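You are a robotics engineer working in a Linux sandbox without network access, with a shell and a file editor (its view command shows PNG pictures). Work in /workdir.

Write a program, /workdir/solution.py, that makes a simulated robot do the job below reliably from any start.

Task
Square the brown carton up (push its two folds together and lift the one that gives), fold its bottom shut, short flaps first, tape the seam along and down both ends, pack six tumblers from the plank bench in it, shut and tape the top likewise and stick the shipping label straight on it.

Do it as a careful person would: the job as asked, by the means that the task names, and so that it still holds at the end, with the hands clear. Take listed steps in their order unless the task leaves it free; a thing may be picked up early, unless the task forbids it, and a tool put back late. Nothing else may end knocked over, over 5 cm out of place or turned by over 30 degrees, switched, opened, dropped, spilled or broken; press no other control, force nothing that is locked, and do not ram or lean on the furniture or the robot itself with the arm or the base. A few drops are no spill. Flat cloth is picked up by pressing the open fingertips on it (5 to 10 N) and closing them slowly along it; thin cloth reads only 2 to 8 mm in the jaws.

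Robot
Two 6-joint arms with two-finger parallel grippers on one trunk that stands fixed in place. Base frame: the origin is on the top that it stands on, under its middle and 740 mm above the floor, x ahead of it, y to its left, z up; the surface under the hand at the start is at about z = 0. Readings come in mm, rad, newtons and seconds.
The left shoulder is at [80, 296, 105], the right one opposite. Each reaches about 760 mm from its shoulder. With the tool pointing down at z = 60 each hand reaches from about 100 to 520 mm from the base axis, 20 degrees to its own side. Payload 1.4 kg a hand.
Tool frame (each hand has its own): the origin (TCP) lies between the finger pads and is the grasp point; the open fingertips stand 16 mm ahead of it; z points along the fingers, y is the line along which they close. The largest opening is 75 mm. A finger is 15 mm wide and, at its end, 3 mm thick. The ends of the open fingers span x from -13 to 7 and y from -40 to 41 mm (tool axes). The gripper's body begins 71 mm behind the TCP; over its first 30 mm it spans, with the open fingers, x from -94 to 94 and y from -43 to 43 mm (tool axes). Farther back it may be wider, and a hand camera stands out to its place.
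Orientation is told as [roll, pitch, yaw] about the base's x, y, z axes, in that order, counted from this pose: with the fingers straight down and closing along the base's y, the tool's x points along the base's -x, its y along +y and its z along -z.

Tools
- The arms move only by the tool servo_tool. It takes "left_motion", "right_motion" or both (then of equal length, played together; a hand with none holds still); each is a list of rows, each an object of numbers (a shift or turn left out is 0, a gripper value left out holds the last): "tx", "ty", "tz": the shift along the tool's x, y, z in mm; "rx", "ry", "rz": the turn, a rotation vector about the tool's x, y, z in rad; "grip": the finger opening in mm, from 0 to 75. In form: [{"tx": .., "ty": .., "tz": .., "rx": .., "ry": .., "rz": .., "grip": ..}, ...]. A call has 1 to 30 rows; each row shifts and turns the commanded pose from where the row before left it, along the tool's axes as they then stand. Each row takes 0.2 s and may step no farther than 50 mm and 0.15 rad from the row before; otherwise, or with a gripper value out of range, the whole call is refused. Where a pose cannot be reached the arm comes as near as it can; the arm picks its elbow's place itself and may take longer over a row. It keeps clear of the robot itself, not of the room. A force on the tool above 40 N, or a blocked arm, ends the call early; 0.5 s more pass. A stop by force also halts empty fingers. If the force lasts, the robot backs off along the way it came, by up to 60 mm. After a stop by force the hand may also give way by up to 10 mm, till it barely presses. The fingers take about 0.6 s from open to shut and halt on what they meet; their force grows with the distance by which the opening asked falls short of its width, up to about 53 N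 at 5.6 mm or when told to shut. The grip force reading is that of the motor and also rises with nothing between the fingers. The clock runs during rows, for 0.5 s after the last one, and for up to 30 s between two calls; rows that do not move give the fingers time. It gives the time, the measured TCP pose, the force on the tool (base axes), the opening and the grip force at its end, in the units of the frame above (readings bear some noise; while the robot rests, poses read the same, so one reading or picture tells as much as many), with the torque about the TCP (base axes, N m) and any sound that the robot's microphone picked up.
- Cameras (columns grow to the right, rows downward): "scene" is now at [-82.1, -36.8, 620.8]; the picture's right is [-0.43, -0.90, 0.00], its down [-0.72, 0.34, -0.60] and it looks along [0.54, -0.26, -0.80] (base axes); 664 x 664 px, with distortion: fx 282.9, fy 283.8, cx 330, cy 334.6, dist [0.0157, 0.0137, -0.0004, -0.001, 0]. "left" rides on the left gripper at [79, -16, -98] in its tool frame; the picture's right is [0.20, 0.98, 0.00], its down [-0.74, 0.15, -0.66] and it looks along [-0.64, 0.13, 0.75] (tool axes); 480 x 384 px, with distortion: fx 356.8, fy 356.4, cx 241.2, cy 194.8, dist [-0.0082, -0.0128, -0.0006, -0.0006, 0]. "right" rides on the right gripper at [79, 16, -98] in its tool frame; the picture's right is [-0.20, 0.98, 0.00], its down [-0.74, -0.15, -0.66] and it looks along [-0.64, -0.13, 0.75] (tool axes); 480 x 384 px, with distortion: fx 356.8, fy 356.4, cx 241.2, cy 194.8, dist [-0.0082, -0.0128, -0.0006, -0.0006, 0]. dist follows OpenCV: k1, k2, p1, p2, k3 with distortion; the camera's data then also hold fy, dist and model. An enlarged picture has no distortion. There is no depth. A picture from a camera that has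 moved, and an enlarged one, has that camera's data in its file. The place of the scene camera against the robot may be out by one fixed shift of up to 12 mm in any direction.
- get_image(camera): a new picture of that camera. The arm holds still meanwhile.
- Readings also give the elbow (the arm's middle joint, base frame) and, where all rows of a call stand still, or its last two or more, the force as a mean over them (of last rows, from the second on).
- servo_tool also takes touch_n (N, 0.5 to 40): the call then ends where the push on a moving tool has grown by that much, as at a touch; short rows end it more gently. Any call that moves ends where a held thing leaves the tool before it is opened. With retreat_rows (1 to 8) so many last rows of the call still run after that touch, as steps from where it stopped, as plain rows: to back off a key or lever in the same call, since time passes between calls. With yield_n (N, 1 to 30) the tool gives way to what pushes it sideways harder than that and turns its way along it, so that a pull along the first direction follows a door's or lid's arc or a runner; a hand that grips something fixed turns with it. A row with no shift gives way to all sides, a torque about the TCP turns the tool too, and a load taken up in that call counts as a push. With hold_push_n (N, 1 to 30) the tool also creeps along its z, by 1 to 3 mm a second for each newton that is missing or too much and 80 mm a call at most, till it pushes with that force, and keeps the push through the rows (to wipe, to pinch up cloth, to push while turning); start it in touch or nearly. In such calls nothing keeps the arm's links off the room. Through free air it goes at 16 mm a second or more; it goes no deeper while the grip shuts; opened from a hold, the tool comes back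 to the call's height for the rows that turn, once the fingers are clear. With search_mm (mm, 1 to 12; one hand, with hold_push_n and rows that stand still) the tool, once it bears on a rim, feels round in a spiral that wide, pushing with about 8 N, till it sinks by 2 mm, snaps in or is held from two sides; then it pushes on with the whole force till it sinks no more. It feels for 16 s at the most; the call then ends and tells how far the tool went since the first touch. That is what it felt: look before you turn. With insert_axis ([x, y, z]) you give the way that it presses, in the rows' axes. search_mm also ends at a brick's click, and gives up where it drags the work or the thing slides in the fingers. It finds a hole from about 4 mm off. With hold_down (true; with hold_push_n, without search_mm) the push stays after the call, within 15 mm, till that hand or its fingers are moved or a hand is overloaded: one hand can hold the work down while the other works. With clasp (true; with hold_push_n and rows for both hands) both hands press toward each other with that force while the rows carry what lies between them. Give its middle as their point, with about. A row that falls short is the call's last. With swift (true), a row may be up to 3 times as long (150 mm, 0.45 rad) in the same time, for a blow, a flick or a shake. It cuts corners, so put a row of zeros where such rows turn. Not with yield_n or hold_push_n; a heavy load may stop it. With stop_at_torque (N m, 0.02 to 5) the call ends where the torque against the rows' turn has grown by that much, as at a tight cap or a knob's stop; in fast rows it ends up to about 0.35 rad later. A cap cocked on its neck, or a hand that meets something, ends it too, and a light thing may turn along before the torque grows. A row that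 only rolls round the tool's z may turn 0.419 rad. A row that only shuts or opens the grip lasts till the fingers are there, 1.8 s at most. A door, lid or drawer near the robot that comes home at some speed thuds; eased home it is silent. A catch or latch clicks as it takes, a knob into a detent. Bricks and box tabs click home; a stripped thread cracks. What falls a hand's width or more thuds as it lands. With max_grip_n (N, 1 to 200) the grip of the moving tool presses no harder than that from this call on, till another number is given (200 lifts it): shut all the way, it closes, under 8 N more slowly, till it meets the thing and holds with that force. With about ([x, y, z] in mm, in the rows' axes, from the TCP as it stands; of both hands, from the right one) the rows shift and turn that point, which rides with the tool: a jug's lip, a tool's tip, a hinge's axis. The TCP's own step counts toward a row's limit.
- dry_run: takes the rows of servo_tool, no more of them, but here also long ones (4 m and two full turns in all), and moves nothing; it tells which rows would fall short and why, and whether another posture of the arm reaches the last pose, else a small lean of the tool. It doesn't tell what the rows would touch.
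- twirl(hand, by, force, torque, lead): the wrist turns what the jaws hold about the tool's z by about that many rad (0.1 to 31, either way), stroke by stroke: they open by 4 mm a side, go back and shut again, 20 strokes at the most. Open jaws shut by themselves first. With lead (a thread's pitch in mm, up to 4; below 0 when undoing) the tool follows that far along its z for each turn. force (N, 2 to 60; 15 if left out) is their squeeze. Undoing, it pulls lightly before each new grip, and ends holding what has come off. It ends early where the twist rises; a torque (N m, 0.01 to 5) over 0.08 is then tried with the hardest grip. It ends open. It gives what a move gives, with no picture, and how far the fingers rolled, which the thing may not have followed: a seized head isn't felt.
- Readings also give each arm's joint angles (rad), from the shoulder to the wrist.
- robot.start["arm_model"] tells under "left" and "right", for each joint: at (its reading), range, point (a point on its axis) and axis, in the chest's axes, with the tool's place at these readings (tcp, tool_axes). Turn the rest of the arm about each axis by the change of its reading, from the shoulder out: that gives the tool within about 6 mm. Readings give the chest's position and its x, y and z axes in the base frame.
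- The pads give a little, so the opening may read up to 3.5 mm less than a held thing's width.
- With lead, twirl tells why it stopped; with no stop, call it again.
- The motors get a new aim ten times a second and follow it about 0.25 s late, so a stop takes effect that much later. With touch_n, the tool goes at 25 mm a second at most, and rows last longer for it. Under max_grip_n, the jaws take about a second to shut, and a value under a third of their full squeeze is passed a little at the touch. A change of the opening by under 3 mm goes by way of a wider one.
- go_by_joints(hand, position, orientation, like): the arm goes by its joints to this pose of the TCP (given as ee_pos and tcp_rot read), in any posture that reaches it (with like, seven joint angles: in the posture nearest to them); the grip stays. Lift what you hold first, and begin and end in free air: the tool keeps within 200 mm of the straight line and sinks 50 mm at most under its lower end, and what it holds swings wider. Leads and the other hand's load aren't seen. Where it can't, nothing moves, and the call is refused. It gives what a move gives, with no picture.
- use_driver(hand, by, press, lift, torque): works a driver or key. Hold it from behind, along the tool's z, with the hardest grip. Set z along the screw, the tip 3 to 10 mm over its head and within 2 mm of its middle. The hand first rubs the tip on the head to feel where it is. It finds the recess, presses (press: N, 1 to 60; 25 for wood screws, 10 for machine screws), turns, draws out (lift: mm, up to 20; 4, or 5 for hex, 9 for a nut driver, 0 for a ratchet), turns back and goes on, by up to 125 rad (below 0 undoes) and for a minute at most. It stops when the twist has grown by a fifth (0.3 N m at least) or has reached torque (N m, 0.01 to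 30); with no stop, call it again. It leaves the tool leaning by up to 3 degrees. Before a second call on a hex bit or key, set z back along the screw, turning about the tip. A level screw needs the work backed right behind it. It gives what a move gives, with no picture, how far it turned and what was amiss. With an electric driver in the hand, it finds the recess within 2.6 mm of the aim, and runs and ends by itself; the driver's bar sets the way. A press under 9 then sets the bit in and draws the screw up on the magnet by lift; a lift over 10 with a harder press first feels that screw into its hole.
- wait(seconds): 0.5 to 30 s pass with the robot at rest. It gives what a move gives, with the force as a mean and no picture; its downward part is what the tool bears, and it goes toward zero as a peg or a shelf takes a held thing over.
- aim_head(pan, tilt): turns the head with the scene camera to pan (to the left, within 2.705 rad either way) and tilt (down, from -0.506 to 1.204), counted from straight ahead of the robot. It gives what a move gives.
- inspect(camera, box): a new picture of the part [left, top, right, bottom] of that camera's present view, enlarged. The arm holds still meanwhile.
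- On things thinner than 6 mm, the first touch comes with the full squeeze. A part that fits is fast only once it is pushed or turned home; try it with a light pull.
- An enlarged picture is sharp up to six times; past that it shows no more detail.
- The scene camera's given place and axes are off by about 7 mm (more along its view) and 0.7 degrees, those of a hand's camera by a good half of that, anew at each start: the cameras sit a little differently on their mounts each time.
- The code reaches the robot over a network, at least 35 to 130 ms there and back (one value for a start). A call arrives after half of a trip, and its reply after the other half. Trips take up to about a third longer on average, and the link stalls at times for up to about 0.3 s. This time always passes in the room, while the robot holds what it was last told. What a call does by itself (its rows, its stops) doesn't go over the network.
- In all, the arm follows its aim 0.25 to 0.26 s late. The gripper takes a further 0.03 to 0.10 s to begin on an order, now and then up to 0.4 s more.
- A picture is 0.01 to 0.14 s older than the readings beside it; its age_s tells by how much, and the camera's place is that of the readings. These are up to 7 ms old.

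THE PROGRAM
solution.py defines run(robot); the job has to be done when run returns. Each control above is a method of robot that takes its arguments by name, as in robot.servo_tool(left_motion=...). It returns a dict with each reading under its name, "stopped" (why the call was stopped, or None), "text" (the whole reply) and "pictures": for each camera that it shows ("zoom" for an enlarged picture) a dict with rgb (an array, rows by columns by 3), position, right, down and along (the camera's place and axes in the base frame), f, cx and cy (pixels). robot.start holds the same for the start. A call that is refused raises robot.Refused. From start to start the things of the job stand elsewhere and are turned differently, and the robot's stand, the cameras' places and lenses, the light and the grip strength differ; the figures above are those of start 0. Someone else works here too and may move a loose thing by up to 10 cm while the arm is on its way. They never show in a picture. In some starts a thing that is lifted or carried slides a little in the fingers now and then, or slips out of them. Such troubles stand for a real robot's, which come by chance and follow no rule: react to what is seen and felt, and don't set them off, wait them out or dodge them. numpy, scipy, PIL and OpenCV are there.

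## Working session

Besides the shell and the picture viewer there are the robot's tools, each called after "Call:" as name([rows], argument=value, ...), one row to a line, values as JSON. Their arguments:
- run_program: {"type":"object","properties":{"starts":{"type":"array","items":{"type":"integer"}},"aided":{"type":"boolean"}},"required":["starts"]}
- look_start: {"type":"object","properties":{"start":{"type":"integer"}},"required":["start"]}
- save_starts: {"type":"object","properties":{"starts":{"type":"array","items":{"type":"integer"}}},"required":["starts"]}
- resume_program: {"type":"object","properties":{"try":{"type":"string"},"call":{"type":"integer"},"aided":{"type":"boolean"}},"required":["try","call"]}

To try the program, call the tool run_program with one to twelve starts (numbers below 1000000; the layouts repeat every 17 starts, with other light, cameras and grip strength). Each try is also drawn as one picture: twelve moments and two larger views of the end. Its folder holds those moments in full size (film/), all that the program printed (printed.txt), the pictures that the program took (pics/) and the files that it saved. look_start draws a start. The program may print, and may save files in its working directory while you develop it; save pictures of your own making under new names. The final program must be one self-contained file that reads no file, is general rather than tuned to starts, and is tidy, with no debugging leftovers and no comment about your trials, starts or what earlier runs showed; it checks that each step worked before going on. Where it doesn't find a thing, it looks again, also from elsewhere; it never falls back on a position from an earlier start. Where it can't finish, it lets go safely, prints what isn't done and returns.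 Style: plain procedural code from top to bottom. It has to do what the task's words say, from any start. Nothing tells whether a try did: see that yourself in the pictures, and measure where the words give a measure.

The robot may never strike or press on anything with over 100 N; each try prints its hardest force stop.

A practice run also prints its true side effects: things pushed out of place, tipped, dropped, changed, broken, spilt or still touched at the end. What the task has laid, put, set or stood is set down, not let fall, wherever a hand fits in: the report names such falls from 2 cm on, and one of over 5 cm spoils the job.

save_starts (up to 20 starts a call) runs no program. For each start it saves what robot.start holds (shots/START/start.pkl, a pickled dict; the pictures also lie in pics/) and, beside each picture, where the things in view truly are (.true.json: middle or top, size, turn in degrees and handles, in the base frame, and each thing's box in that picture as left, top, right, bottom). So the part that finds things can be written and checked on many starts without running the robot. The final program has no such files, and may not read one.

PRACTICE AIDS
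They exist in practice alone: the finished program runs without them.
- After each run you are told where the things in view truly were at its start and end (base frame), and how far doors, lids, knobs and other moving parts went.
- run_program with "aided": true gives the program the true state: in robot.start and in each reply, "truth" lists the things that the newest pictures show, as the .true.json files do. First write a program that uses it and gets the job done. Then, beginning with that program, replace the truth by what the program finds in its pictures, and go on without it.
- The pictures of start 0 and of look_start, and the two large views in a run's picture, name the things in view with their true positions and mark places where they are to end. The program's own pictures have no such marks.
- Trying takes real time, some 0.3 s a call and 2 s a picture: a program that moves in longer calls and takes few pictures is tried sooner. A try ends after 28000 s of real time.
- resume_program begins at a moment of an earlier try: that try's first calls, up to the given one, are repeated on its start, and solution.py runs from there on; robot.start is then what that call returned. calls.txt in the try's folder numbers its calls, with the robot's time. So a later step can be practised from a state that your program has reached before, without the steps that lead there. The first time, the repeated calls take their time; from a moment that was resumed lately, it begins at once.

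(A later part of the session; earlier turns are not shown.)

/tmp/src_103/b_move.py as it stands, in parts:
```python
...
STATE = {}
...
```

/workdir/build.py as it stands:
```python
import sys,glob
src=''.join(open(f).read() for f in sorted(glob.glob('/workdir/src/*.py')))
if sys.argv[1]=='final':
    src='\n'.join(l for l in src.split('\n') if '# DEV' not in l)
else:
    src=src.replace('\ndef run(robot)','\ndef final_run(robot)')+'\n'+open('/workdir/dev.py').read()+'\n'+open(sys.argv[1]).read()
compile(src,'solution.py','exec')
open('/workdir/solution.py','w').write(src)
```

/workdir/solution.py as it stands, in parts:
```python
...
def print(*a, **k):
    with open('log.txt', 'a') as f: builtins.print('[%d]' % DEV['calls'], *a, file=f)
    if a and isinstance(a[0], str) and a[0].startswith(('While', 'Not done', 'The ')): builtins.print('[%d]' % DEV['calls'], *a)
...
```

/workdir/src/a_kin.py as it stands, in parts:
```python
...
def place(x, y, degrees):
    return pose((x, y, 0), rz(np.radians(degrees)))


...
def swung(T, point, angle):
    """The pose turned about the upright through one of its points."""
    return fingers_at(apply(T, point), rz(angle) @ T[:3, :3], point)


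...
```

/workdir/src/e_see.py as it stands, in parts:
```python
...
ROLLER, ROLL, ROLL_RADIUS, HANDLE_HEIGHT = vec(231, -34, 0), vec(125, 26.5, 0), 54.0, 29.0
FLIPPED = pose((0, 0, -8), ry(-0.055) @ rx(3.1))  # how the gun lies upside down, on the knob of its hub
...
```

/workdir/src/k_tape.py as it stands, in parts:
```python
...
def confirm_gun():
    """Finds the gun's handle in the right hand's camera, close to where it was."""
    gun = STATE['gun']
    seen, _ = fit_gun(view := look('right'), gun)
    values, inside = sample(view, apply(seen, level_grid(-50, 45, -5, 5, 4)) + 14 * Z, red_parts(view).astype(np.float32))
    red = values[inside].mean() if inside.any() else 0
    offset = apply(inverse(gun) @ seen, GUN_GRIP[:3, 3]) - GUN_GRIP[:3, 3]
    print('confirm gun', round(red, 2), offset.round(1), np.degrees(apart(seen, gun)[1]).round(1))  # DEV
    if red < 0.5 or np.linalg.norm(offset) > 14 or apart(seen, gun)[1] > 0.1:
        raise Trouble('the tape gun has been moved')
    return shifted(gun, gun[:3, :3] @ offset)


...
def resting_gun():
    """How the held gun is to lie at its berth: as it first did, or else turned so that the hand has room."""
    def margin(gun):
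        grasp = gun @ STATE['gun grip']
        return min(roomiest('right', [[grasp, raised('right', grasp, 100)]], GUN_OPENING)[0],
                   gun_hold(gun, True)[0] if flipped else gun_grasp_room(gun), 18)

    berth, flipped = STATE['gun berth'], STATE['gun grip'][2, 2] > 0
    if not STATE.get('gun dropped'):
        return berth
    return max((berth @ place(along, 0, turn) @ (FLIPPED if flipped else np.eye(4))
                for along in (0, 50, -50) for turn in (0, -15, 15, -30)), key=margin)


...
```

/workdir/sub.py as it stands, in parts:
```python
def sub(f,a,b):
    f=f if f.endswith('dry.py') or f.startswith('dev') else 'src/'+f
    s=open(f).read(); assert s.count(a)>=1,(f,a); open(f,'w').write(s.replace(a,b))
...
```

View /workdir/v/a.png

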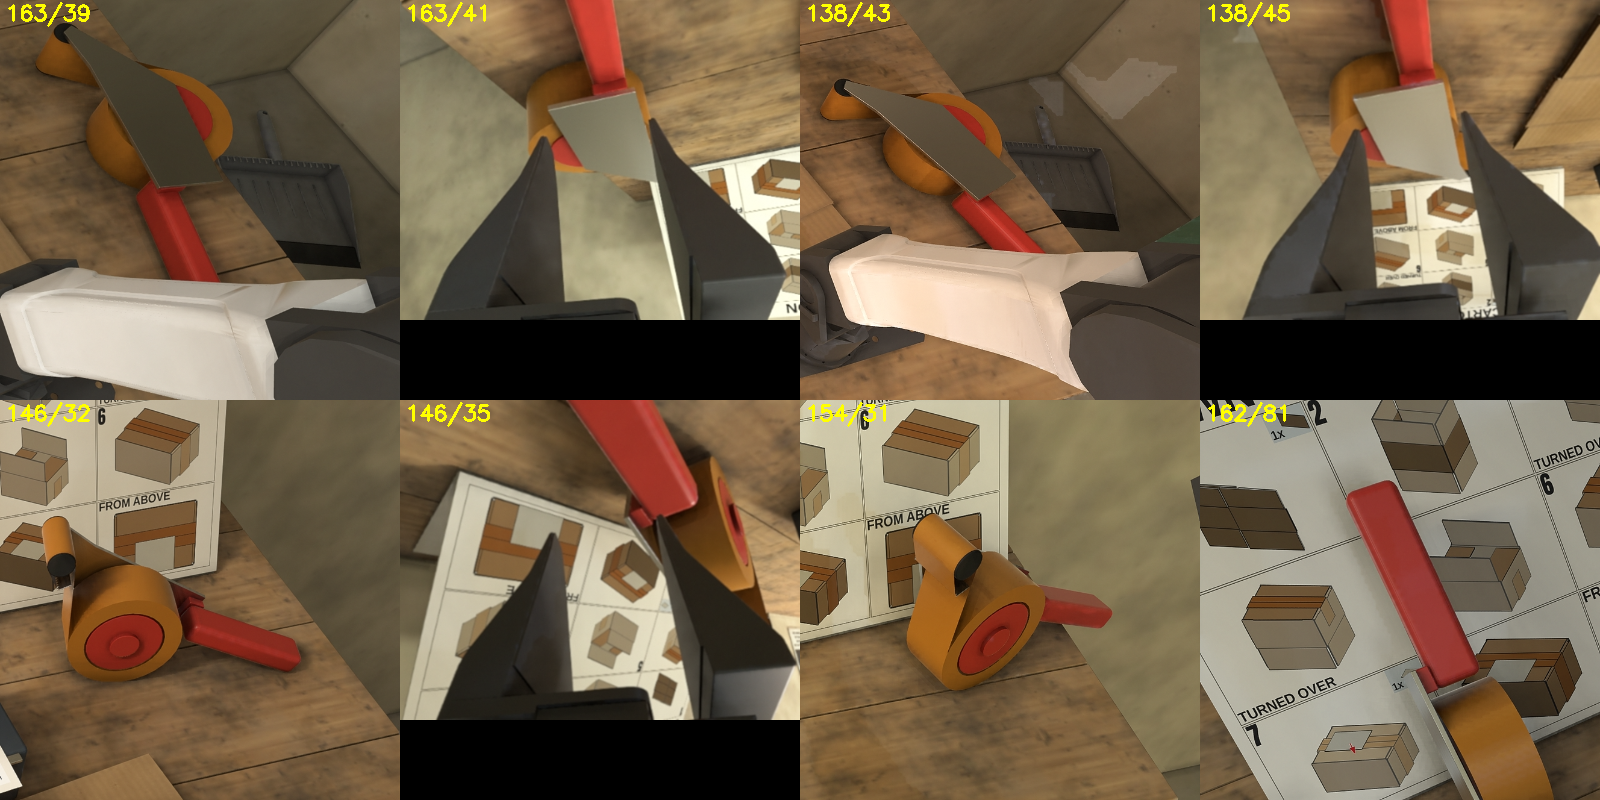

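```bash
cd /workdir && cat > t.py <<'E'
from sub import sub, cut
sub('k_tape.py', "np.linalg.norm(offset) > 14 or", "np.linalg.norm(offset) > (25 if STATE.get('gun dropped') else 14) or")
sub('k_tape.py', """    return max((berth @ place(along, 0, turn) @ (FLIPPED if flipped else np.eye(4))
                for along in (0, 50, -50) for turn in (0, -15, 15, -30)), key=margin)""",
"""    lie = place(0, 2 * ROLL[1], 0) @ FLIPPED if flipped else np.eye(4)  # the roll keeps its place on the bench
    return max((swung(berth @ place(along, 0, 0), ROLL, turn) @ lie
                for along in (0, 50, 100) for turn in np.radians([0, 15, -15, 30])), key=margin)""")
E
python3 t.py && cat src/a_kin.py src/b_move.py src/b_room.py
```

```text
import itertools

import numpy as np
import cv2
from scipy.ndimage import gaussian_filter1d, map_coordinates
from scipy.optimize import least_squares
from scipy.spatial import ConvexHull
from scipy.spatial.distance import cdist
from scipy.spatial.transform import Rotation

# ---------------------------------------------------------------- geometry

SIDE = {'left': 1, 'right': -1}
OTHER = {'left': 'right', 'right': 'left'}
TOOL_DOWN = np.diag([-1.0, 1.0, -1.0])
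Q_LOW = np.array([-2.583, -1.536, 0.035, -1.536, 0.035, -2.059])
Q_HIGH = np.array([3.019, 2.059, 3.054, 1.536, 3.107, 2.059])
UPPER_ARM, FOREARM, FOREARM_BEND, WRIST, HAND, CRANK = 264.0, 252.2, 0.2402, 74.0, 166.3, 44.0
X, Y, Z = np.eye(3)
TIP = np.array([3.0, 0.0, 16.0])


def vec(*values):
    return np.array(values, float)


def unit(v):
    return np.asarray(v, float) / np.linalg.norm(v)


def wrap(angle):
    return (angle + np.pi) % (2 * np.pi) - np.pi


def rx(a):
    c, s = np.cos(a), np.sin(a)
    return np.array([[1, 0, 0], [0, c, -s], [0, s, c]])


def ry(a):
    c, s = np.cos(a), np.sin(a)
    return np.array([[c, 0, s], [0, 1, 0], [-s, 0, c]])


def rz(a):
    c, s = np.cos(a), np.sin(a)
    return np.array([[c, -s, 0], [s, c, 0], [0, 0, 1]])


def turn_matrix(rotvec):
    return cv2.Rodrigues(np.asarray(rotvec, float))[0]


def turn_vector(R):
    return Rotation.from_matrix(R).as_rotvec()


def pose(position=(0, 0, 0), R=None):
    T = np.eye(4)
    T[:3, 3] = position
    if R is not None:
        T[:3, :3] = R
    return T


def place(x, y, degrees):
    return pose((x, y, 0), rz(np.radians(degrees)))


def yaw_of(T):
    return np.arctan2(T[1, 0], T[0, 0])


def inverse(T):
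    return pose(-T[:3, :3].T @ T[:3, 3], T[:3, :3].T)


def apply(T, points):
    return np.asarray(points, float) @ T[:3, :3].T + T[:3, 3]


def shifted(T, by):
    return pose(T[:3, 3] + by, T[:3, :3])


def tool_axes(along, closing):
    """Tool orientation from the fingers' direction and their closing line."""
    z = unit(along)
    y = unit(closing - np.dot(closing, z) * z)
    return np.column_stack([np.cross(y, z), y, z])


def leaning(azimuth, tilt):
    """Fingers that point down and, by tilt, toward the azimuth; their closing line stays level."""
    return rz(azimuth) @ ry(-tilt) @ TOOL_DOWN


def swung(T, point, angle):
    """The pose turned about the upright through one of its points."""
    return fingers_at(apply(T, point), rz(angle) @ T[:3, :3], point)


def fingers_at(tip, R, point=TIP):
    return pose(np.asarray(tip, float) - R @ point, R)


def on_wall(spot, inward, twist, lean):
    """Both fingertips on an upright wall, their line twisted from level and the hand leaning over it."""
    closing = turn_matrix(twist) @ np.cross(Z, inward)
    return fingers_at(spot, tool_axes(np.cos(lean) * inward + np.sin(lean) * np.cross(closing, inward), closing))


def base_distance(hand, spot):
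    return np.hypot(spot[0] - 60, spot[1] - 300 * SIDE[hand])


def bearing(spot, hand='right'):
    """The direction from an arm's base to a spot."""
    return np.arctan2(spot[1] - 300 * SIDE[hand], spot[0] - 60)


def arm_chain(hand, q):
    """Tool pose and the shoulder, elbow, two wrist points and the wrist motor's end for joint angles q."""
    s = -SIDE[hand]
    swing = rz(s * q[0])
    shoulder = vec(60, 300 * SIDE[hand], 105.1) + 20 * swing[:, 0]
    elbow = shoulder + UPPER_ARM * swing @ ry(q[1])[:, 2]
    knuckle = elbow + FOREARM * swing @ ry(q[1] + q[2] - FOREARM_BEND)[:, 2]
    B = swing @ ry(q[1] + q[2] + q[3])
    wrist = knuckle + WRIST * B[:, 2]
    R = B @ rx(s * (q[4] - np.pi / 2)) @ rz(s * q[5])
    return pose(wrist + R @ [CRANK, 0, HAND], R), np.array([shoulder, elbow, knuckle, wrist, wrist - 72 * B[:, 0]])


def fk(hand, q):
    return arm_chain(hand, q)[0]


def ik(hand, T):
    """Joint angles for a tool pose, and their least distance from a limit (below 0: out of reach)."""
    s = -SIDE[hand]
    w = T[:3, 3] - T[:3, :3] @ [CRANK, 0, HAND] - [60, 300 * SIDE[hand], 105.1]
    swing = np.arctan2(w[1], w[0])
    M = rz(-swing) @ T[:3, :3]
    side, pitch = -np.arcsin(np.clip(M[1, 2], -1, 1)), np.arctan2(M[0, 2], M[2, 2])
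    N = (ry(pitch) @ rx(side)).T @ M
    u, v = np.hypot(w[0], w[1]) - 20 - WRIST * np.sin(pitch), w[2] - WRIST * np.cos(pitch)
    c = (u * u + v * v - UPPER_ARM ** 2 - FOREARM ** 2) / (2 * UPPER_ARM * FOREARM)
    bend = np.arccos(np.clip(c, -1, 1))
    q2 = np.arctan2(u, v) - np.arctan2(FOREARM * np.sin(bend), UPPER_ARM + FOREARM * np.cos(bend))
    q3 = bend + FOREARM_BEND
    q = vec(s * swing, q2, q3, wrap(pitch - q2 - q3), np.pi / 2 + s * side, s * np.arctan2(N[1, 0], N[0, 0]))
    return q, min((q - Q_LOW).min(), (Q_HIGH - q).min(), 4 * (1 - c))


def gravity_load(hand, q):
    """Rough torque (N m) that the arm's own weight puts on each joint."""
    T, (shoulder, elbow, knuckle, wrist, _) = arm_chain(hand, q)
    places = np.array([(shoulder + elbow) / 2, (elbow + knuckle) / 2, (knuckle + wrist) / 2, wrist,
                       wrist + T[:3, :3] @ [5, 0, 80]])
    weights = 9.81e-3 * vec(1.2, 1.0, 0.45, 0.4, 0.7)
    swing = rz(-SIDE[hand] * q[0])
    load = np.zeros(6)
    for joint, first, point in ((1, 0, shoulder), (2, 1, elbow), (3, 2, knuckle)):
        load[joint] = weights[first:] @ ((places[first:] - point) @ swing[:, 0])
    return load


# ---------------------------------------------------------------- moving

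STATE = {}
STIFFNESS = vec(80, 80, 80, 10.5, 10.5, 10.5)


class Trouble(Exception):
    """A step of the job could not be done."""


class Blocked(Trouble):
    """A soft arm has trailed its aim so far that the robot has ended the move."""


def begin(robot):
    STATE.update(robot=robot, reading=robot.start, scene_fix=np.eye(4),
                 sag=np.zeros(6), load={h: (0, None) for h in SIDE},
                 offset={h: np.zeros(6) for h in SIDE}, shift={h: np.zeros(3) for h in SIDE},
                 mount={h: np.eye(4) for h in SIDE}, held={h: np.zeros((0, 3)) for h in SIDE},
                 solids={}, astray=set(), tumblers={}, fallen={}, holding={}, packed=[], misses=[])
    STATE['command'] = {h: read_pose(h) for h in SIDE}


def read_joints(hand, reading=None):
    return np.delete((reading or STATE['reading'])[hand + '_joint angles'], 2)


def read_pose(hand, reading=None):
    reading = reading or STATE['reading']
    R = Rotation.from_euler('xyz', reading[hand + '_tcp_rot']).as_matrix() @ TOOL_DOWN
    return pose(reading[hand + '_ee_pos'], R)


def joint_error(hand, q):
    return STATE['offset'][hand] + STATE['sag'] * gravity_load(hand, q)


def to_true(hand, T):
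    """Where the tool truly is when it reads T."""
    q = ik(hand, T)[0]
    return true_pose(hand, q + joint_error(hand, q))


def true_pose(hand, q):
    return shifted(fk(hand, q), STATE['shift'][hand])


def true_joints(hand, T):
    return ik(hand, shifted(T, -STATE['shift'][hand]))[0]


def motor_joints(hand, T):
    q = true_joints(hand, T)
    return q - joint_error(hand, q - joint_error(hand, q)) + load_lead(hand, q)


def load_lead(hand, q):
    """How far the motors' aims must lead for the joints to bear what the hand carries."""
    weight, centre = STATE['load'][hand]
    return 1e-3 * weight * jacobian(hand, q, centre)[2] / STIFFNESS if weight else np.zeros(6)


def where(hand):
    return to_true(hand, read_pose(hand))


def aim(hand):
    told = ik(hand, STATE['command'][hand])[0]
    q = told + joint_error(hand, told)
    for _ in range(3):
        read = told - load_lead(hand, q)
        q = read + joint_error(hand, read)
    return true_pose(hand, q)


def jacobian(hand, q, point):
    """How a point of the tool shifts (mm) and how the tool turns for each joint."""
    T = fk(hand, q)
    others = [fk(hand, q + 1e-4 * step) for step in np.eye(6)]
    return np.array([np.r_[apply(U, point) - apply(T, point), turn_vector(U[:3, :3] @ T[:3, :3].T)]
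                     for U in others]).T / 1e-4


def joint_range(hand):
    offset = STATE['offset'][hand]
    return Q_LOW + np.maximum(offset, 0) + 0.01, Q_HIGH + np.minimum(offset, 0) - 0.01


def pushing(hand, T, push, point=TIP):
    """The pose to ask for so that the soft arm, held at T, pushes with that force (N) at a point of the tool."""
    q = true_joints(hand, T)
    q = q + 1e-3 * jacobian(hand, q, point)[:3].T @ np.asarray(push, float) / STIFFNESS
    allowed = np.clip(q, *joint_range(hand))
    return true_pose(hand, allowed if np.abs(allowed - q).max() < 0.1 else q)


def tip_in(frame, hand, point=TIP):
    return apply(inverse(frame) @ where(hand), point)


def gap(hand):
    return STATE['reading'][hand + '_finger_gap']


def reach_margin(hand, T):
    q, margin = ik(hand, shifted(T, -STATE['shift'][hand]))
    q = q - STATE['offset'][hand]
    return min(margin, (q - Q_LOW).min(), (Q_HIGH - q).min())


def within_reach(hand, T):
    """The pose itself, or else the nearest one that the joints allow, rather tilted than shifted."""
    def miss(q):
        U = true_pose(hand, q)
        return np.r_[U[:3, 3] - T[:3, 3], 30 * turn_vector(U[:3, :3] @ T[:3, :3].T)]

    if reach_margin(hand, T) >= 0.005:
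        return T
    low, high = joint_range(hand)
    low[2] += FOREARM_BEND + 0.05
    nearest = true_pose(hand, least_squares(miss, np.clip(true_joints(hand, T), low + 1e-3, high - 1e-3), bounds=(low, high)).x)
    if max(np.divide(apart(nearest, T), (10, 0.25))) > 1:
        raise Trouble('the %s hand cannot reach where it should go' % hand)
    return nearest


def apart(A, B):
    """Distance (mm) and angle (rad) between two poses."""
    cosine = (np.trace(A[:3, :3].T @ B[:3, :3]) - 1) / 2
    return np.linalg.norm(A[:3, 3] - B[:3, 3]), np.arccos(np.clip(cosine, -1, 1))


def between(A, B, share):
    turn = turn_vector(A[:3, :3].T @ B[:3, :3])
    return pose(A[:3, 3] + share * (B[:3, 3] - A[:3, 3]), A[:3, :3] @ turn_matrix(share * turn))


def play(paths, grips=None, **options):
    """Runs the hands through equally long lists of true poses, a row each. Tells whether it ended at a touch."""
    count = len(next(iter(paths.values())))
    for first in range(0, count, 30):
        motions = {}
        for hand, path in paths.items():
            rows = []
            for T in path[first:first + 30]:
                goal = fk(hand, motor_joints(hand, T))
                step = inverse(STATE['command'][hand]) @ goal
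                row = dict(zip(('tx', 'ty', 'tz', 'rx', 'ry', 'rz'),
                               map(float, [*step[:3, 3], *turn_vector(step[:3, :3])])))
                if grips and hand in grips:
                    row['grip'] = float(grips[hand])
                rows.append(row)
                STATE['command'][hand] = goal
            motions[hand + '_motion'] = rows
        reading = STATE['reading'] = STATE['robot'].servo_tool(**motions, **options)
        if 'out of reach' in reading['text'] or reading['stopped']:
            print('   STOP', [l[:150] for l in reading['text'].split('\n') if ('stopped' in l and 'as was asked' not in l) or 'out of reach' in l])  # DEV
            STATE['astray'] |= set(paths)
        if reading['stopped']:
            for hand in paths:
                STATE['command'][hand] = read_pose(hand)
            if 'touch_n' in options:
                return True
            raise (Blocked if 'blocked' in reading['stopped'] else Trouble)('a move ended early: %s' % reading['stopped'])
    return False


def realign(hand):
    """After a move that ended early, gives the arm its aim anew as a whole pose. Needs free air."""
    if hand in STATE['astray']:
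        T = STATE['command'][hand]
        angles = Rotation.from_matrix(T[:3, :3] @ TOOL_DOWN).as_euler('xyz')
        try:
            STATE['reading'] = STATE['robot'].go_by_joints(
                hand=hand, position=T[:3, 3].tolist(), orientation=angles.tolist(),
                like=np.insert(ik(hand, T)[0], 2, 0).tolist())
            STATE['astray'].discard(hand)
        except STATE['robot'].Refused as refusal:
            print('the %s arm keeps its aim: %s' % (hand, refusal))


def move(step=30.0, turn=0.11, grips=None, options=None, unbroken=False, **goals):
    """Straight lines through true poses; lists for two hands are passed point by point together. An unbroken move takes
    longer steps where it wouldn't fit into one call."""
    goals = {h: g if isinstance(g, list) else [g] for h, g in goals.items()}
    legs = max(map(len, goals.values()))
    goals = {h: [aim(h)] + g + g[-1:] * (legs - len(g)) for h, g in goals.items()}
    spans = np.array([[apart(A, B) for A, B in zip(g, g[1:])] for g in goals.values()]).max(0)
    if unbroken:
        step = max(step, spans[:, 0].sum() / (29 - legs))
    counts = np.maximum(1, np.ceil((spans / [step, turn]).max(1) - 1e-6)).astype(int)
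    paths = {h: [within_reach(h, between(A, B, (i + 1) / count)) for A, B, count in zip(g, g[1:], counts) for i in range(count)]
             for h, g in goals.items()}
    return play(paths, grips, **(options or {}))


def steer(hand, T, push=(0, 0, 0), lead=(0, 0, 0), within=5.0, rounds=2, axes=(1, 1, 1), step=10.0):
    """Brings the fingertips to a pose against what resists, aiming beyond it by what they fall short along the axes.
    Gives that lead, to be kept for the next stretch."""
    for _ in range(rounds):
        move(step=step, **{hand: shifted(pushing(hand, T, push), lead)})
        short = (apply(T, TIP) - apply(where(hand), TIP)) * axes
        if np.linalg.norm(short) < within:
            break
        lead = np.clip(lead + short, -25, 25)
    return lead


def feel_down(hand, T, point=TIP):
    """Sets a point of the hand lightly on what it is meant to touch at T, and gives the height there."""
    move(step=5, **{hand: [shifted(T, 10 * Z), pushing(hand, shifted(T, -6 * Z), -3.5 * Z, point)]})
    return apply(where(hand), point)[2]


def pause(seconds):
    STATE['reading'] = STATE['robot'].wait(seconds=seconds)


def lean_on(hand, push, point=TIP):
    """Pushes from where the hand stands; less hard where the arm would count as blocked."""
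    T, resting = where(hand), read_pose(hand)
    for share in (1, 0.8, 0.6):
        try:
            return move(step=10, **{hand: pushing(hand, T, share * push, point)})
        except Blocked:
            STATE['command'][hand] = resting
    raise Trouble('the %s arm is blocked' % hand)


def bear_down(hand, T, push):
    """Presses on what lies under the fingertips at T."""
    try:
        steer(hand, T, -push * Z, rounds=3, within=3, axes=(1, 1, 0))
    except Blocked:
        lean_on(hand, -0.8 * push * Z)


def joint_path(hand, waypoints, step=42.0):
    path = []
    for qa, qb in zip(waypoints, waypoints[1:]):
        probes = [true_pose(hand, qa + (qb - qa) * k / 8) for k in range(9)]
        spans = np.array([apart(A, B) for A, B in zip(probes, probes[1:])])
        count = max(1, int(np.ceil(8 * (spans / [step, step / 320]).max())))
        path += [true_pose(hand, qa + (qb - qa) * (k + 1) / count) for k in range(count)]
    return path


def swing(grips=None, **goals):
    """Moves by the joints to true joint angles."""
    paths = {h: joint_path(h, [true_joints(h, aim(h)), np.asarray(q, float)]) for h, q in goals.items()}
    count = max(map(len, paths.values()))
    return play({h: p + p[-1:] * (count - len(p)) for h, p in paths.items()}, grips)


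def set_grip(hand, opening, **options):
    play({hand: [aim(hand)]}, {hand: opening}, **options)
    return gap(hand)


# ---------------------------------------------------------------- room to move

def hand_points(hand, opening):
    """Points on the outline of a gripper and its camera, in the tool's frame."""
    points = []
    for s in (1, -1):
        for x, z, thick in ((7, 16, 2), (-4, 16, 2), (7, -15, 7), (-35, -15, 7), (7, -40, 18), (-62, -42, 18),
                            (-92, -58, 27), (-45, -58, 27), (7, -58, 27)):
            points += [(x, s * opening / 2, z), (x, s * min(opening / 2 + thick, 56), z)]
        points += [(x, s * 43, z) for x in (-92, -45, 5) for z in (-70, -95)]
    points += [(-CRANK + 30 * np.cos(a), 30 * np.sin(a), z) for a in np.arange(8) * np.pi / 4 for z in (-120, -155, -190)]
    side = -16 * SIDE[hand]
    points += [vec(90, side, -116) + 18 * s * axis for s in (1, -1) for axis in np.eye(3)]
    return np.array(points + [(x, side / 2, -123) for x in (10, 35, 60)], float)


def line_distance(points, a, b):
    share = np.clip((points - a) @ (b - a) / ((b - a) @ (b - a)), 0, 1)
    return np.linalg.norm(points - a - share[:, None] * (b - a), axis=1).min()


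def postures(hand, T, outline):
    """Points of a hand and its arm, as they truly stand and as the robot reckons them, with the thickness around each."""
    q = true_joints(hand, T)
    clouds = []
    for angles, shift in ((q, STATE['shift'][hand]), (q - joint_error(hand, q), 0)):
        tool, joints = arm_chain(hand, angles)
        arm = joints[:-1, None] + np.linspace(0, 1, 6)[:, None] * np.diff(joints, axis=0)[:, None]
        clouds.append(np.vstack([arm.reshape(-1, 3), apply(tool, outline)]) + shift)
    return clouds, np.r_[np.full(24, 36), np.zeros(len(outline))]


def body_room(hand, clouds):
    margin, feet = np.inf, (vec(60, 300, 0), vec(60, -300, 0))
    for cloud, shift in zip(clouds, (STATE['shift'][hand], 0)):
        arm, points = cloud[:24], cloud[24:]
        margin = min(margin, *(line_distance(points - shift, foot, foot + 110 * Z) - 80 for foot in feet),
                     line_distance(points, arm[0], arm[5]) - 62, line_distance(points, 0 * Z, 600 * Z) - 32,
                     line_distance(points, 0 * Z, 30 * Z) - 55, line_distance(arm, 0 * Z, 600 * Z) - 62)
    return margin


def bench_room(cloud, outline):
    return min(cloud[24:][outline[:, 2] < -30, 2].min() - 5, cloud[12:24, 2].min() - 45)


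def room(hand, T, outline):
    """The least of a pose's margins, in mm: to the bench, to the robot's own body and (scaled) to the joints' limits."""
    margin = 100 * reach_margin(hand, T)
    if margin < 0:
        return margin
    clouds = postures(hand, T, outline)[0]
    return min(margin, body_room(hand, clouds), bench_room(clouds[0], outline))


def pushing_room(hand, T, push, opening=0):
    """The margin to the robot's own body and to the joints' limits of the aim for a push."""
    T = pushing(hand, T, push)
    return min(100 * reach_margin(hand, T) + 15, body_room(hand, postures(hand, T, hand_points(hand, opening))[0][1:] * 2))


def raised(hand, T, height):
    """The pose that much higher, leaning away from the arm's base as little as the wrist allows."""
    across = unit(np.cross(T[:3, 3] - [60, 300 * SIDE[hand], 0], Z))
    poses = [pose(T[:3, 3] + height * Z, turn_matrix(tilt * across) @ T[:3, :3]) for tilt in np.arange(0, 0.8, 0.04)]
    return max(poses, key=lambda U: min(0.08, reach_margin(hand, U)))


def solid(frame, *spans):
    """A box, given by its spans along the frame's axes."""
    return inverse(frame @ pose(np.mean(spans, 1))), np.ptp(spans, axis=1) / 2


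def solid_distance(points, box):
    over = np.abs(apply(box[0], points)) - box[1]
    return np.linalg.norm(np.maximum(over, 0), axis=-1) + np.minimum(over.max(-1), 0)


def arm_at(hand, T=None, opening=None):
    """The points of an arm, for the other one to keep clear of."""
    return postures(hand, aim(hand) if T is None else T, hand_points(hand, gap(hand) if opening is None else opening))


def clearance(hand, T, outline, ignore=(), other=None, floor=-np.inf):
    """Like room, and also to the things on the bench, to the other arm, and of the lowest point to a floor."""
    margin = 100 * reach_margin(hand, T)
    if margin < 0:
        return margin - 30
    clouds, thick = postures(hand, T, outline)
    margin = min(margin + 15, body_room(hand, clouds), bench_room(clouds[0], outline))
    load = apply(T, STATE['held'][hand])
    points, around = np.vstack([clouds[0], load]), np.r_[thick, np.zeros(len(load))]
    margin = min(margin, points[:, 2].min() - floor)
    for name, box in STATE['solids'].items():
        if name not in ignore:
            margin = min(margin, (solid_distance(points, box) - around).min())
    if other is not None:
        for own, size, theirs in ((points, around, other[0][0]), (clouds[1], thick, other[0][1])):
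            margin = min(margin, (cdist(own, theirs) - size[:, None] - other[1]).min() - 10)
    return margin


def joint_ways(first, last):
    """Lists of joint angles to pass: straight, then more and more raised, then by ever wider detours."""
    yield [first, last]
    lift = vec(0, 1, 1, 1, 1, 0)
    for up, over in sorted(itertools.product((0, 0.3, 0.6, 1), repeat=2), key=sum)[1:]:
        yield [first] + [q + share * lift * (PARKED - q) for q, share in ((first, up), (last, over)) if share] + [last]
    chance = np.random.default_rng(0)
    for spread in np.linspace(0.15, 0.7, 300):
        vias = first + np.outer((0.3, 0.7), last - first) + spread * (chance.normal(size=6) + chance.normal(size=(2, 6)) / 2)
        yield [first, *np.clip(vias, Q_LOW + 0.25, Q_HIGH - 0.25), last]


def plan_way(hand, goal, opening, other):
    """The first of these ways that keeps 25 mm from everything, or as much as its ends allow."""
    outline = hand_points(hand, opening)
    ends = [(T[:3, 3], clearance(hand, T, outline, other=other, floor=0)) for T in (aim(hand), goal)]
    best = (-np.inf,)
    for way in joint_ways(true_joints(hand, aim(hand)), true_joints(hand, goal)):
        spare = least = np.inf
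        for q in np.vstack([np.linspace(a, b, 2 + int(np.abs(b - a).max() / 0.07))[1:] for a, b in zip(way, way[1:])]):
            T = true_pose(hand, q)
            needed = min(25, *(there - 4 + 0.15 * np.linalg.norm(T[:3, 3] - end) for end, there in ends))
            margin = clearance(hand, T, outline, other=other, floor=0)
            spare, least = min(spare, margin - needed), min(least, margin)
            if spare < best[0]:
                break
        best = max(best, (spare, least, way), key=lambda option: option[0])
        if spare >= 0:
            break
    if best[0] < 0 or min(m for _, m in ends) < 8: print('   tight way', hand, round(best[0]), round(best[1]), [round(m) for _, m in ends])  # DEV
    if best[0] < -18 and best[1] < -2:
        raise Trouble('no free way for the %s arm' % hand)
    return joint_path(hand, best[2])


def travel(grips=None, **goals):
    """Takes one hand or both through free air to poses that may lie far off."""
    paths = {}
    for hand, goal in goals.items():
        opening = max((grips or {}).get(hand, 0), gap(hand))
        paths[hand] = plan_way(hand, within_reach(hand, goal), opening, None if OTHER[hand] in goals else arm_at(OTHER[hand]))
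    count = max(map(len, paths.values()))
    paths = {h: p + p[-1:] * (count - len(p)) for h, p in paths.items()}
    if len(paths) == 2 and min(clearance('left', A, hand_points('left', 75), STATE['solids'], arm_at('right', B, 75))
                               for A, B in list(zip(paths['left'], paths['right']))[2:-2] or [goals.values()]) < 0:
        for hand, goal in goals.items():
            travel(grips, **{hand: goal})
    else:
        play(paths, grips)
    for hand in goals:
        realign(hand)


def park(*hands):
    goals = {h: true_pose(h, PARKED) for h in hands if np.abs(true_joints(h, aim(h)) - PARKED).max() > 0.05}
    if goals:
        travel(**goals)


def roomiest(hand, ways, opening=0, ignore=(), other=None, extra=lambda T: np.inf, ample=25):
    """Of several lists of poses, the first with ample clearance or else the clearest, and its margin. The other arm
    counts as parked unless it is given."""
    outline, other = hand_points(hand, opening), other or arm_at(OTHER[hand], true_pose(OTHER[hand], PARKED))
    best = (-np.inf, None)
    for way in ways:
        margin = ample
        for T in way:
            margin = min(margin, clearance(hand, T, outline, ignore, other), extra(T))
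            if margin <= best[0]:
                break
        else:
            best = (margin, way)
            if margin >= ample:
                break
    return best
```

```bash
cd /workdir && cat dd; HIDE='^(.*)' DROP=tape_bottom ./dd 201 202 2>&1 | tail -8; python3 build.py final && wc solution.py && (python3 -m pyflakes solution.py 2>&1 | head); cat > lint.py <<'E'
import ast,re,collections,builtins
src=open('/workdir/solution.py').read(); tree=ast.parse(src)
loads=collections.Counter(n.id for n in ast.walk(tree) if isinstance(n,ast.Name) and isinstance(n.ctx,ast.Load))
top=set()
for n in tree.body:
    if isinstance(n,ast.FunctionDef):
        if n.name in top: print('dup',n.name)
        top.add(n.name)
        if not loads[n.name] and n.name!='run': print('unused func',n.name)
        l={m.id for m in ast.walk(n) if isinstance(m,ast.Name) and isinstance(m.ctx,ast.Load)}
        s={m.id for m in ast.walk(n) if isinstance(m,ast.Name) and isinstance(m.ctx,ast.Store)}|{a.arg for a in ast.walk(n) if isinstance(a,ast.arg)}
        if s-l-{'_'}: print('unused in',n.name,s-l-{'_'})
    elif isinstance(n,ast.Assign):
        for t in n.targets:
          for m in ast.walk(t):
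            if isinstance(m,ast.Name):
                top.add(m.id)
                if not loads[m.id]: print('unused const',m.id)
    elif isinstance(n,(ast.Import,ast.ImportFrom)):
        for a in n.names:
            top.add(a.asname or a.name)
            if not loads[a.asname or a.name]: print('unused import',a.name)
    elif isinstance(n,ast.ClassDef): top.add(n.name)
for n in tree.body:
    s={m.id for m in ast.walk(n) if isinstance(m,ast.Name) and isinstance(m.ctx,ast.Store)}|{a.arg for a in ast.walk(n) if isinstance(a,ast.arg)}|{m.name for m in ast.walk(n) if isinstance(m,(ast.FunctionDef,ast.ExceptHandler))}
    for m in ast.walk(n):
        if isinstance(m,ast.Name) and m.id not in s|top and not hasattr(builtins,m.id): print('undefined',m.id,m.lineno)
print('long lines',sum(len(l)>140 for l in src.split('\n')), 'DEV' in src)
E
python3 lint.py; grep -n "print(" solution.py
```

```text
#!/bin/bash
# dry-run several layouts on both processors
cd /workdir; export OMP_NUM_THREADS=1 OPENBLAS_NUM_THREADS=1
echo "$@" | tr ' ' '\n' | xargs -P2 -I{} sh -c 'timeout 500 python3 dry.py {} $LAST > /tmp/dry_{}.txt 2>&1'
for n in "$@"; do echo "##### $n"; grep -v -E "${HIDE:-^xxx}" /tmp/dry_$n.txt | cut -c1-220; done
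##### 201
##### 202
  3073  19621 147681 solution.py
python3.13: No module named pyflakes
unused func read_joints
unused in card_colour {'light'}
unused in clasp_path {'margin'}
unused in long_flap_poses {'margin'}
unused in palm_spot {'margin'}
long lines 6 False
346:            print('the %s arm keeps its aim: %s' % (hand, refusal))
2944:        print('The tape gun lies a little short of its old place.')
2975:        print('The label is not quite straight.')
3056:            print('While %s: %s' % (words, trouble))
3068:                print('The hands are not clear: %s' % trouble)
3073:    print('Not done: %s.' % ', '.join(undone) if undone else 'The carton is packed, taped and labelled.')
```

```bash
cd /workdir && tail -5 /tmp/dry_201.txt | cut -c1-200; grep -n -i "trouble\|While" /tmp/dry_201.txt /tmp/dry_202.txt | head; grep -n "read_joints" -r src dev.py dry.py devlib.py; grep -n "def card_colour" -A12 src/e_see.py; grep -n "def clasp_path" -A22 src/g_shift.py src/i_turn.py; grep -n "def long_flap_poses" -A22 src/*.py; awk 'length>140{print FILENAME": "FNR": "$0}' solution.py
```

```text
  -> ok 1 {}
DROP [ 411. -520.] 152 -1
recover gun True 25 [ 1.  -0.2]
recover gun True 21 [-0.9  0.4]
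  -> ok 1 {}
src/b_move.py:26:def read_joints(hand, reading=None):
147:def card_colour(view):
148-    """Where the picture shows card, tape or wood, well away from the robot and whatever else is grey."""
149-    if 'card' not in view:
150-        light, warmth, _ = tones(view).transpose(2, 0, 1)
151-        grey = cv2.morphologyEx((warmth < 0.55).astype(np.uint8), cv2.MORPH_OPEN, np.ones((7, 7), np.uint8))
152-        view['card'] = 1 - cv2.dilate(grey, np.ones((9, 9), np.uint8))
153-    return view['card']
154-
155-
156-def edge_profiles(view, pieces, reach, blur, on_card):
157-    """For each piece, how much of an edge runs beside it at each half millimetre to either side (0 to 1), where the
158-    picture can tell, and the step in pixels across it."""
159-    ends = project(view, pieces)
src/i_turn.py:90:def clasp_path(hand, spots, turns, inward, opening):
src/i_turn.py-91-    """Poses that keep both fingertips on a wall while it turns, with the hand leaning where the arm has most room."""
src/i_turn.py-92-    outline = hand_points(hand, opening)
src/i_turn.py-93-    knots = [0, len(spots) // 2, len(spots) - 1]
src/i_turn.py-94-    options = []
src/i_turn.py-95-    for first in np.linspace(0.25, 0.75, 11):
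src/i_turn.py-96-        best = [max((min(room(hand, on_wall(spots[k] - back * inward, inward, turns[k] - first * turns[-1], lean), outline)
src/i_turn.py-97-                         for back in (-15, 12)), lean) for lean in np.radians([15, 22, 30, 37])) for k in knots]
src/i_turn.py-98-        options.append((min(best)[0], first, [lean for _, lean in best]))
src/i_turn.py-99-    margin, first, leans = max(options)
src/i_turn.py-100-    print('clasp', hand, round(margin), first, np.degrees(leans))  # DEV
src/i_turn.py-101-    return [on_wall(spot, inward, turn - first * turns[-1], np.interp(k, knots, leans))
src/i_turn.py-102-            for k, (spot, turn) in enumerate(zip(spots, turns))]
src/i_turn.py-103-
src/i_turn.py-104-
src/i_turn.py-105-def roll_over(frame, half, goal):
src/i_turn.py-106-    """Clasps the two walls that stand half from the middle along the frame's y, and tips the carton's top away from
src/i_turn.py-107-    the robot by a quarter turn, with its middle ending over the goal."""
src/i_turn.py-108-    def beside(hand, centre):
src/i_turn.py-109-        ways = ([raised(hand, on_wall(centre - (half + 25) * inward[hand], inward[hand], 0 * Z, lean), up)]
src/i_turn.py-110-                for up in (70, 45) for lean in (0.6, 0.75))
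src/i_turn.py-111-        return roomiest(hand, ways, 30, ['carton'], ample=18)[1][0]
src/i_turn.py-112-
src/j_flaps.py:78:def long_flap_poses(hand, carton, other):
src/j_flaps.py-79-    """Poses for the closed fingers on a long flap: beside it, along its fold, and off it again."""
src/j_flaps.py-80-    spots = ((-25, 90), (-25, 60), (-10, 60), (18, 56), (38, 46), (43, 20), (42, 2), (35, 40), (10, 75))
src/j_flaps.py-81-    side = SIDE[hand]
src/j_flaps.py-82-    turns = (rz(yaw * side) @ leaning(-side * np.pi / 2, lean) @ rz(-side * roll)
src/j_flaps.py-83-             for lean in (1.05, 0.85, 1.2) for yaw in (0.4, 0, 0.7) for roll in (1.5, 1.0, 0))
src/j_flaps.py-84-    margin, poses = roomiest(hand, ([carton @ fingers_at((0, side * (72 - inward), 95 + z), R) for inward, z in spots[:5]]
src/j_flaps.py-85-                                    for R in turns), ignore=['carton'], other=other)
src/j_flaps.py-86-    print('long flap', hand, margin)  # DEV
src/j_flaps.py-87-    return [fingers_at(apply(carton, (0, side * (72 - inward), 95 + z)), poses[0][:3, :3]) for inward, z in spots]
src/j_flaps.py-88-
src/j_flaps.py-89-
src/j_flaps.py-90-def fold_top_long_flaps(holding):
src/j_flaps.py-91-    """The right long flap goes first and takes the short ones over, if the left hand is holding them."""
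src/j_flaps.py-92-    carton, poses = STATE['carton'], {}
src/j_flaps.py-93-    for hand in ('right', 'left'):
src/j_flaps.py-94-        inward = -SIDE[hand] * carton[:3, 1]
src/j_flaps.py-95-        way = poses[hand] = long_flap_poses(hand, carton, arm_at(OTHER[hand]))
src/j_flaps.py-96-        travel({hand: 0}, **{hand: way[0]})
src/j_flaps.py-97-        move(step=15, **{hand: way[1:3]})
src/j_flaps.py-98-        lead = steer(hand, way[3], 4.5 * inward - 2 * Z)
src/j_flaps.py-99-        snap()  # DEV
src/j_flaps.py-100-        steer(hand, way[4], 3 * inward - 3 * Z, lead)
solution.py: 908:         scores.append(mean_under(dark, around[out < -3], 2) - mean_under(dark, around[(out > 2) & (out < 8)], 2) + 0.5 * mean_under(gold, rim, 2))
solution.py: 1559:                            for up in (70, 35) for lean in (0.65, 0.5, 0.75, 0.35, 0.95, 1.1) if lean <= steepest), opening, ignore, ample=14)
solution.py: 1662: LENGTHWISE = [LYING @ pose((28, 0, 6), leaning(turn, tilt)) for tilt in (0.35, 0.1, 0.6, -0.3, 0.85, -0.55) for turn in (np.pi / 2, -np.pi / 2)]
solution.py: 1760:         if (roomiest(hand, [way], 20, [name])[0] > 4 and sweep_room(frames_along([pose(spot), pose(spot + shift)], 20), tumbler_outline(12), boxes) > 12
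solution.py: 1880:         if not any(relocate(name, best_spots(name)) for name in names) and not any(pull_free(name) for name in names if not grippable(name)):
solution.py: 2341:     goals = (shifted(swung(gun, 0 * X, turn), shift) for turn in np.radians([0, -15, 15, -30, 30]) for shift in patch(-480, 60, -150, 480, 30))
```

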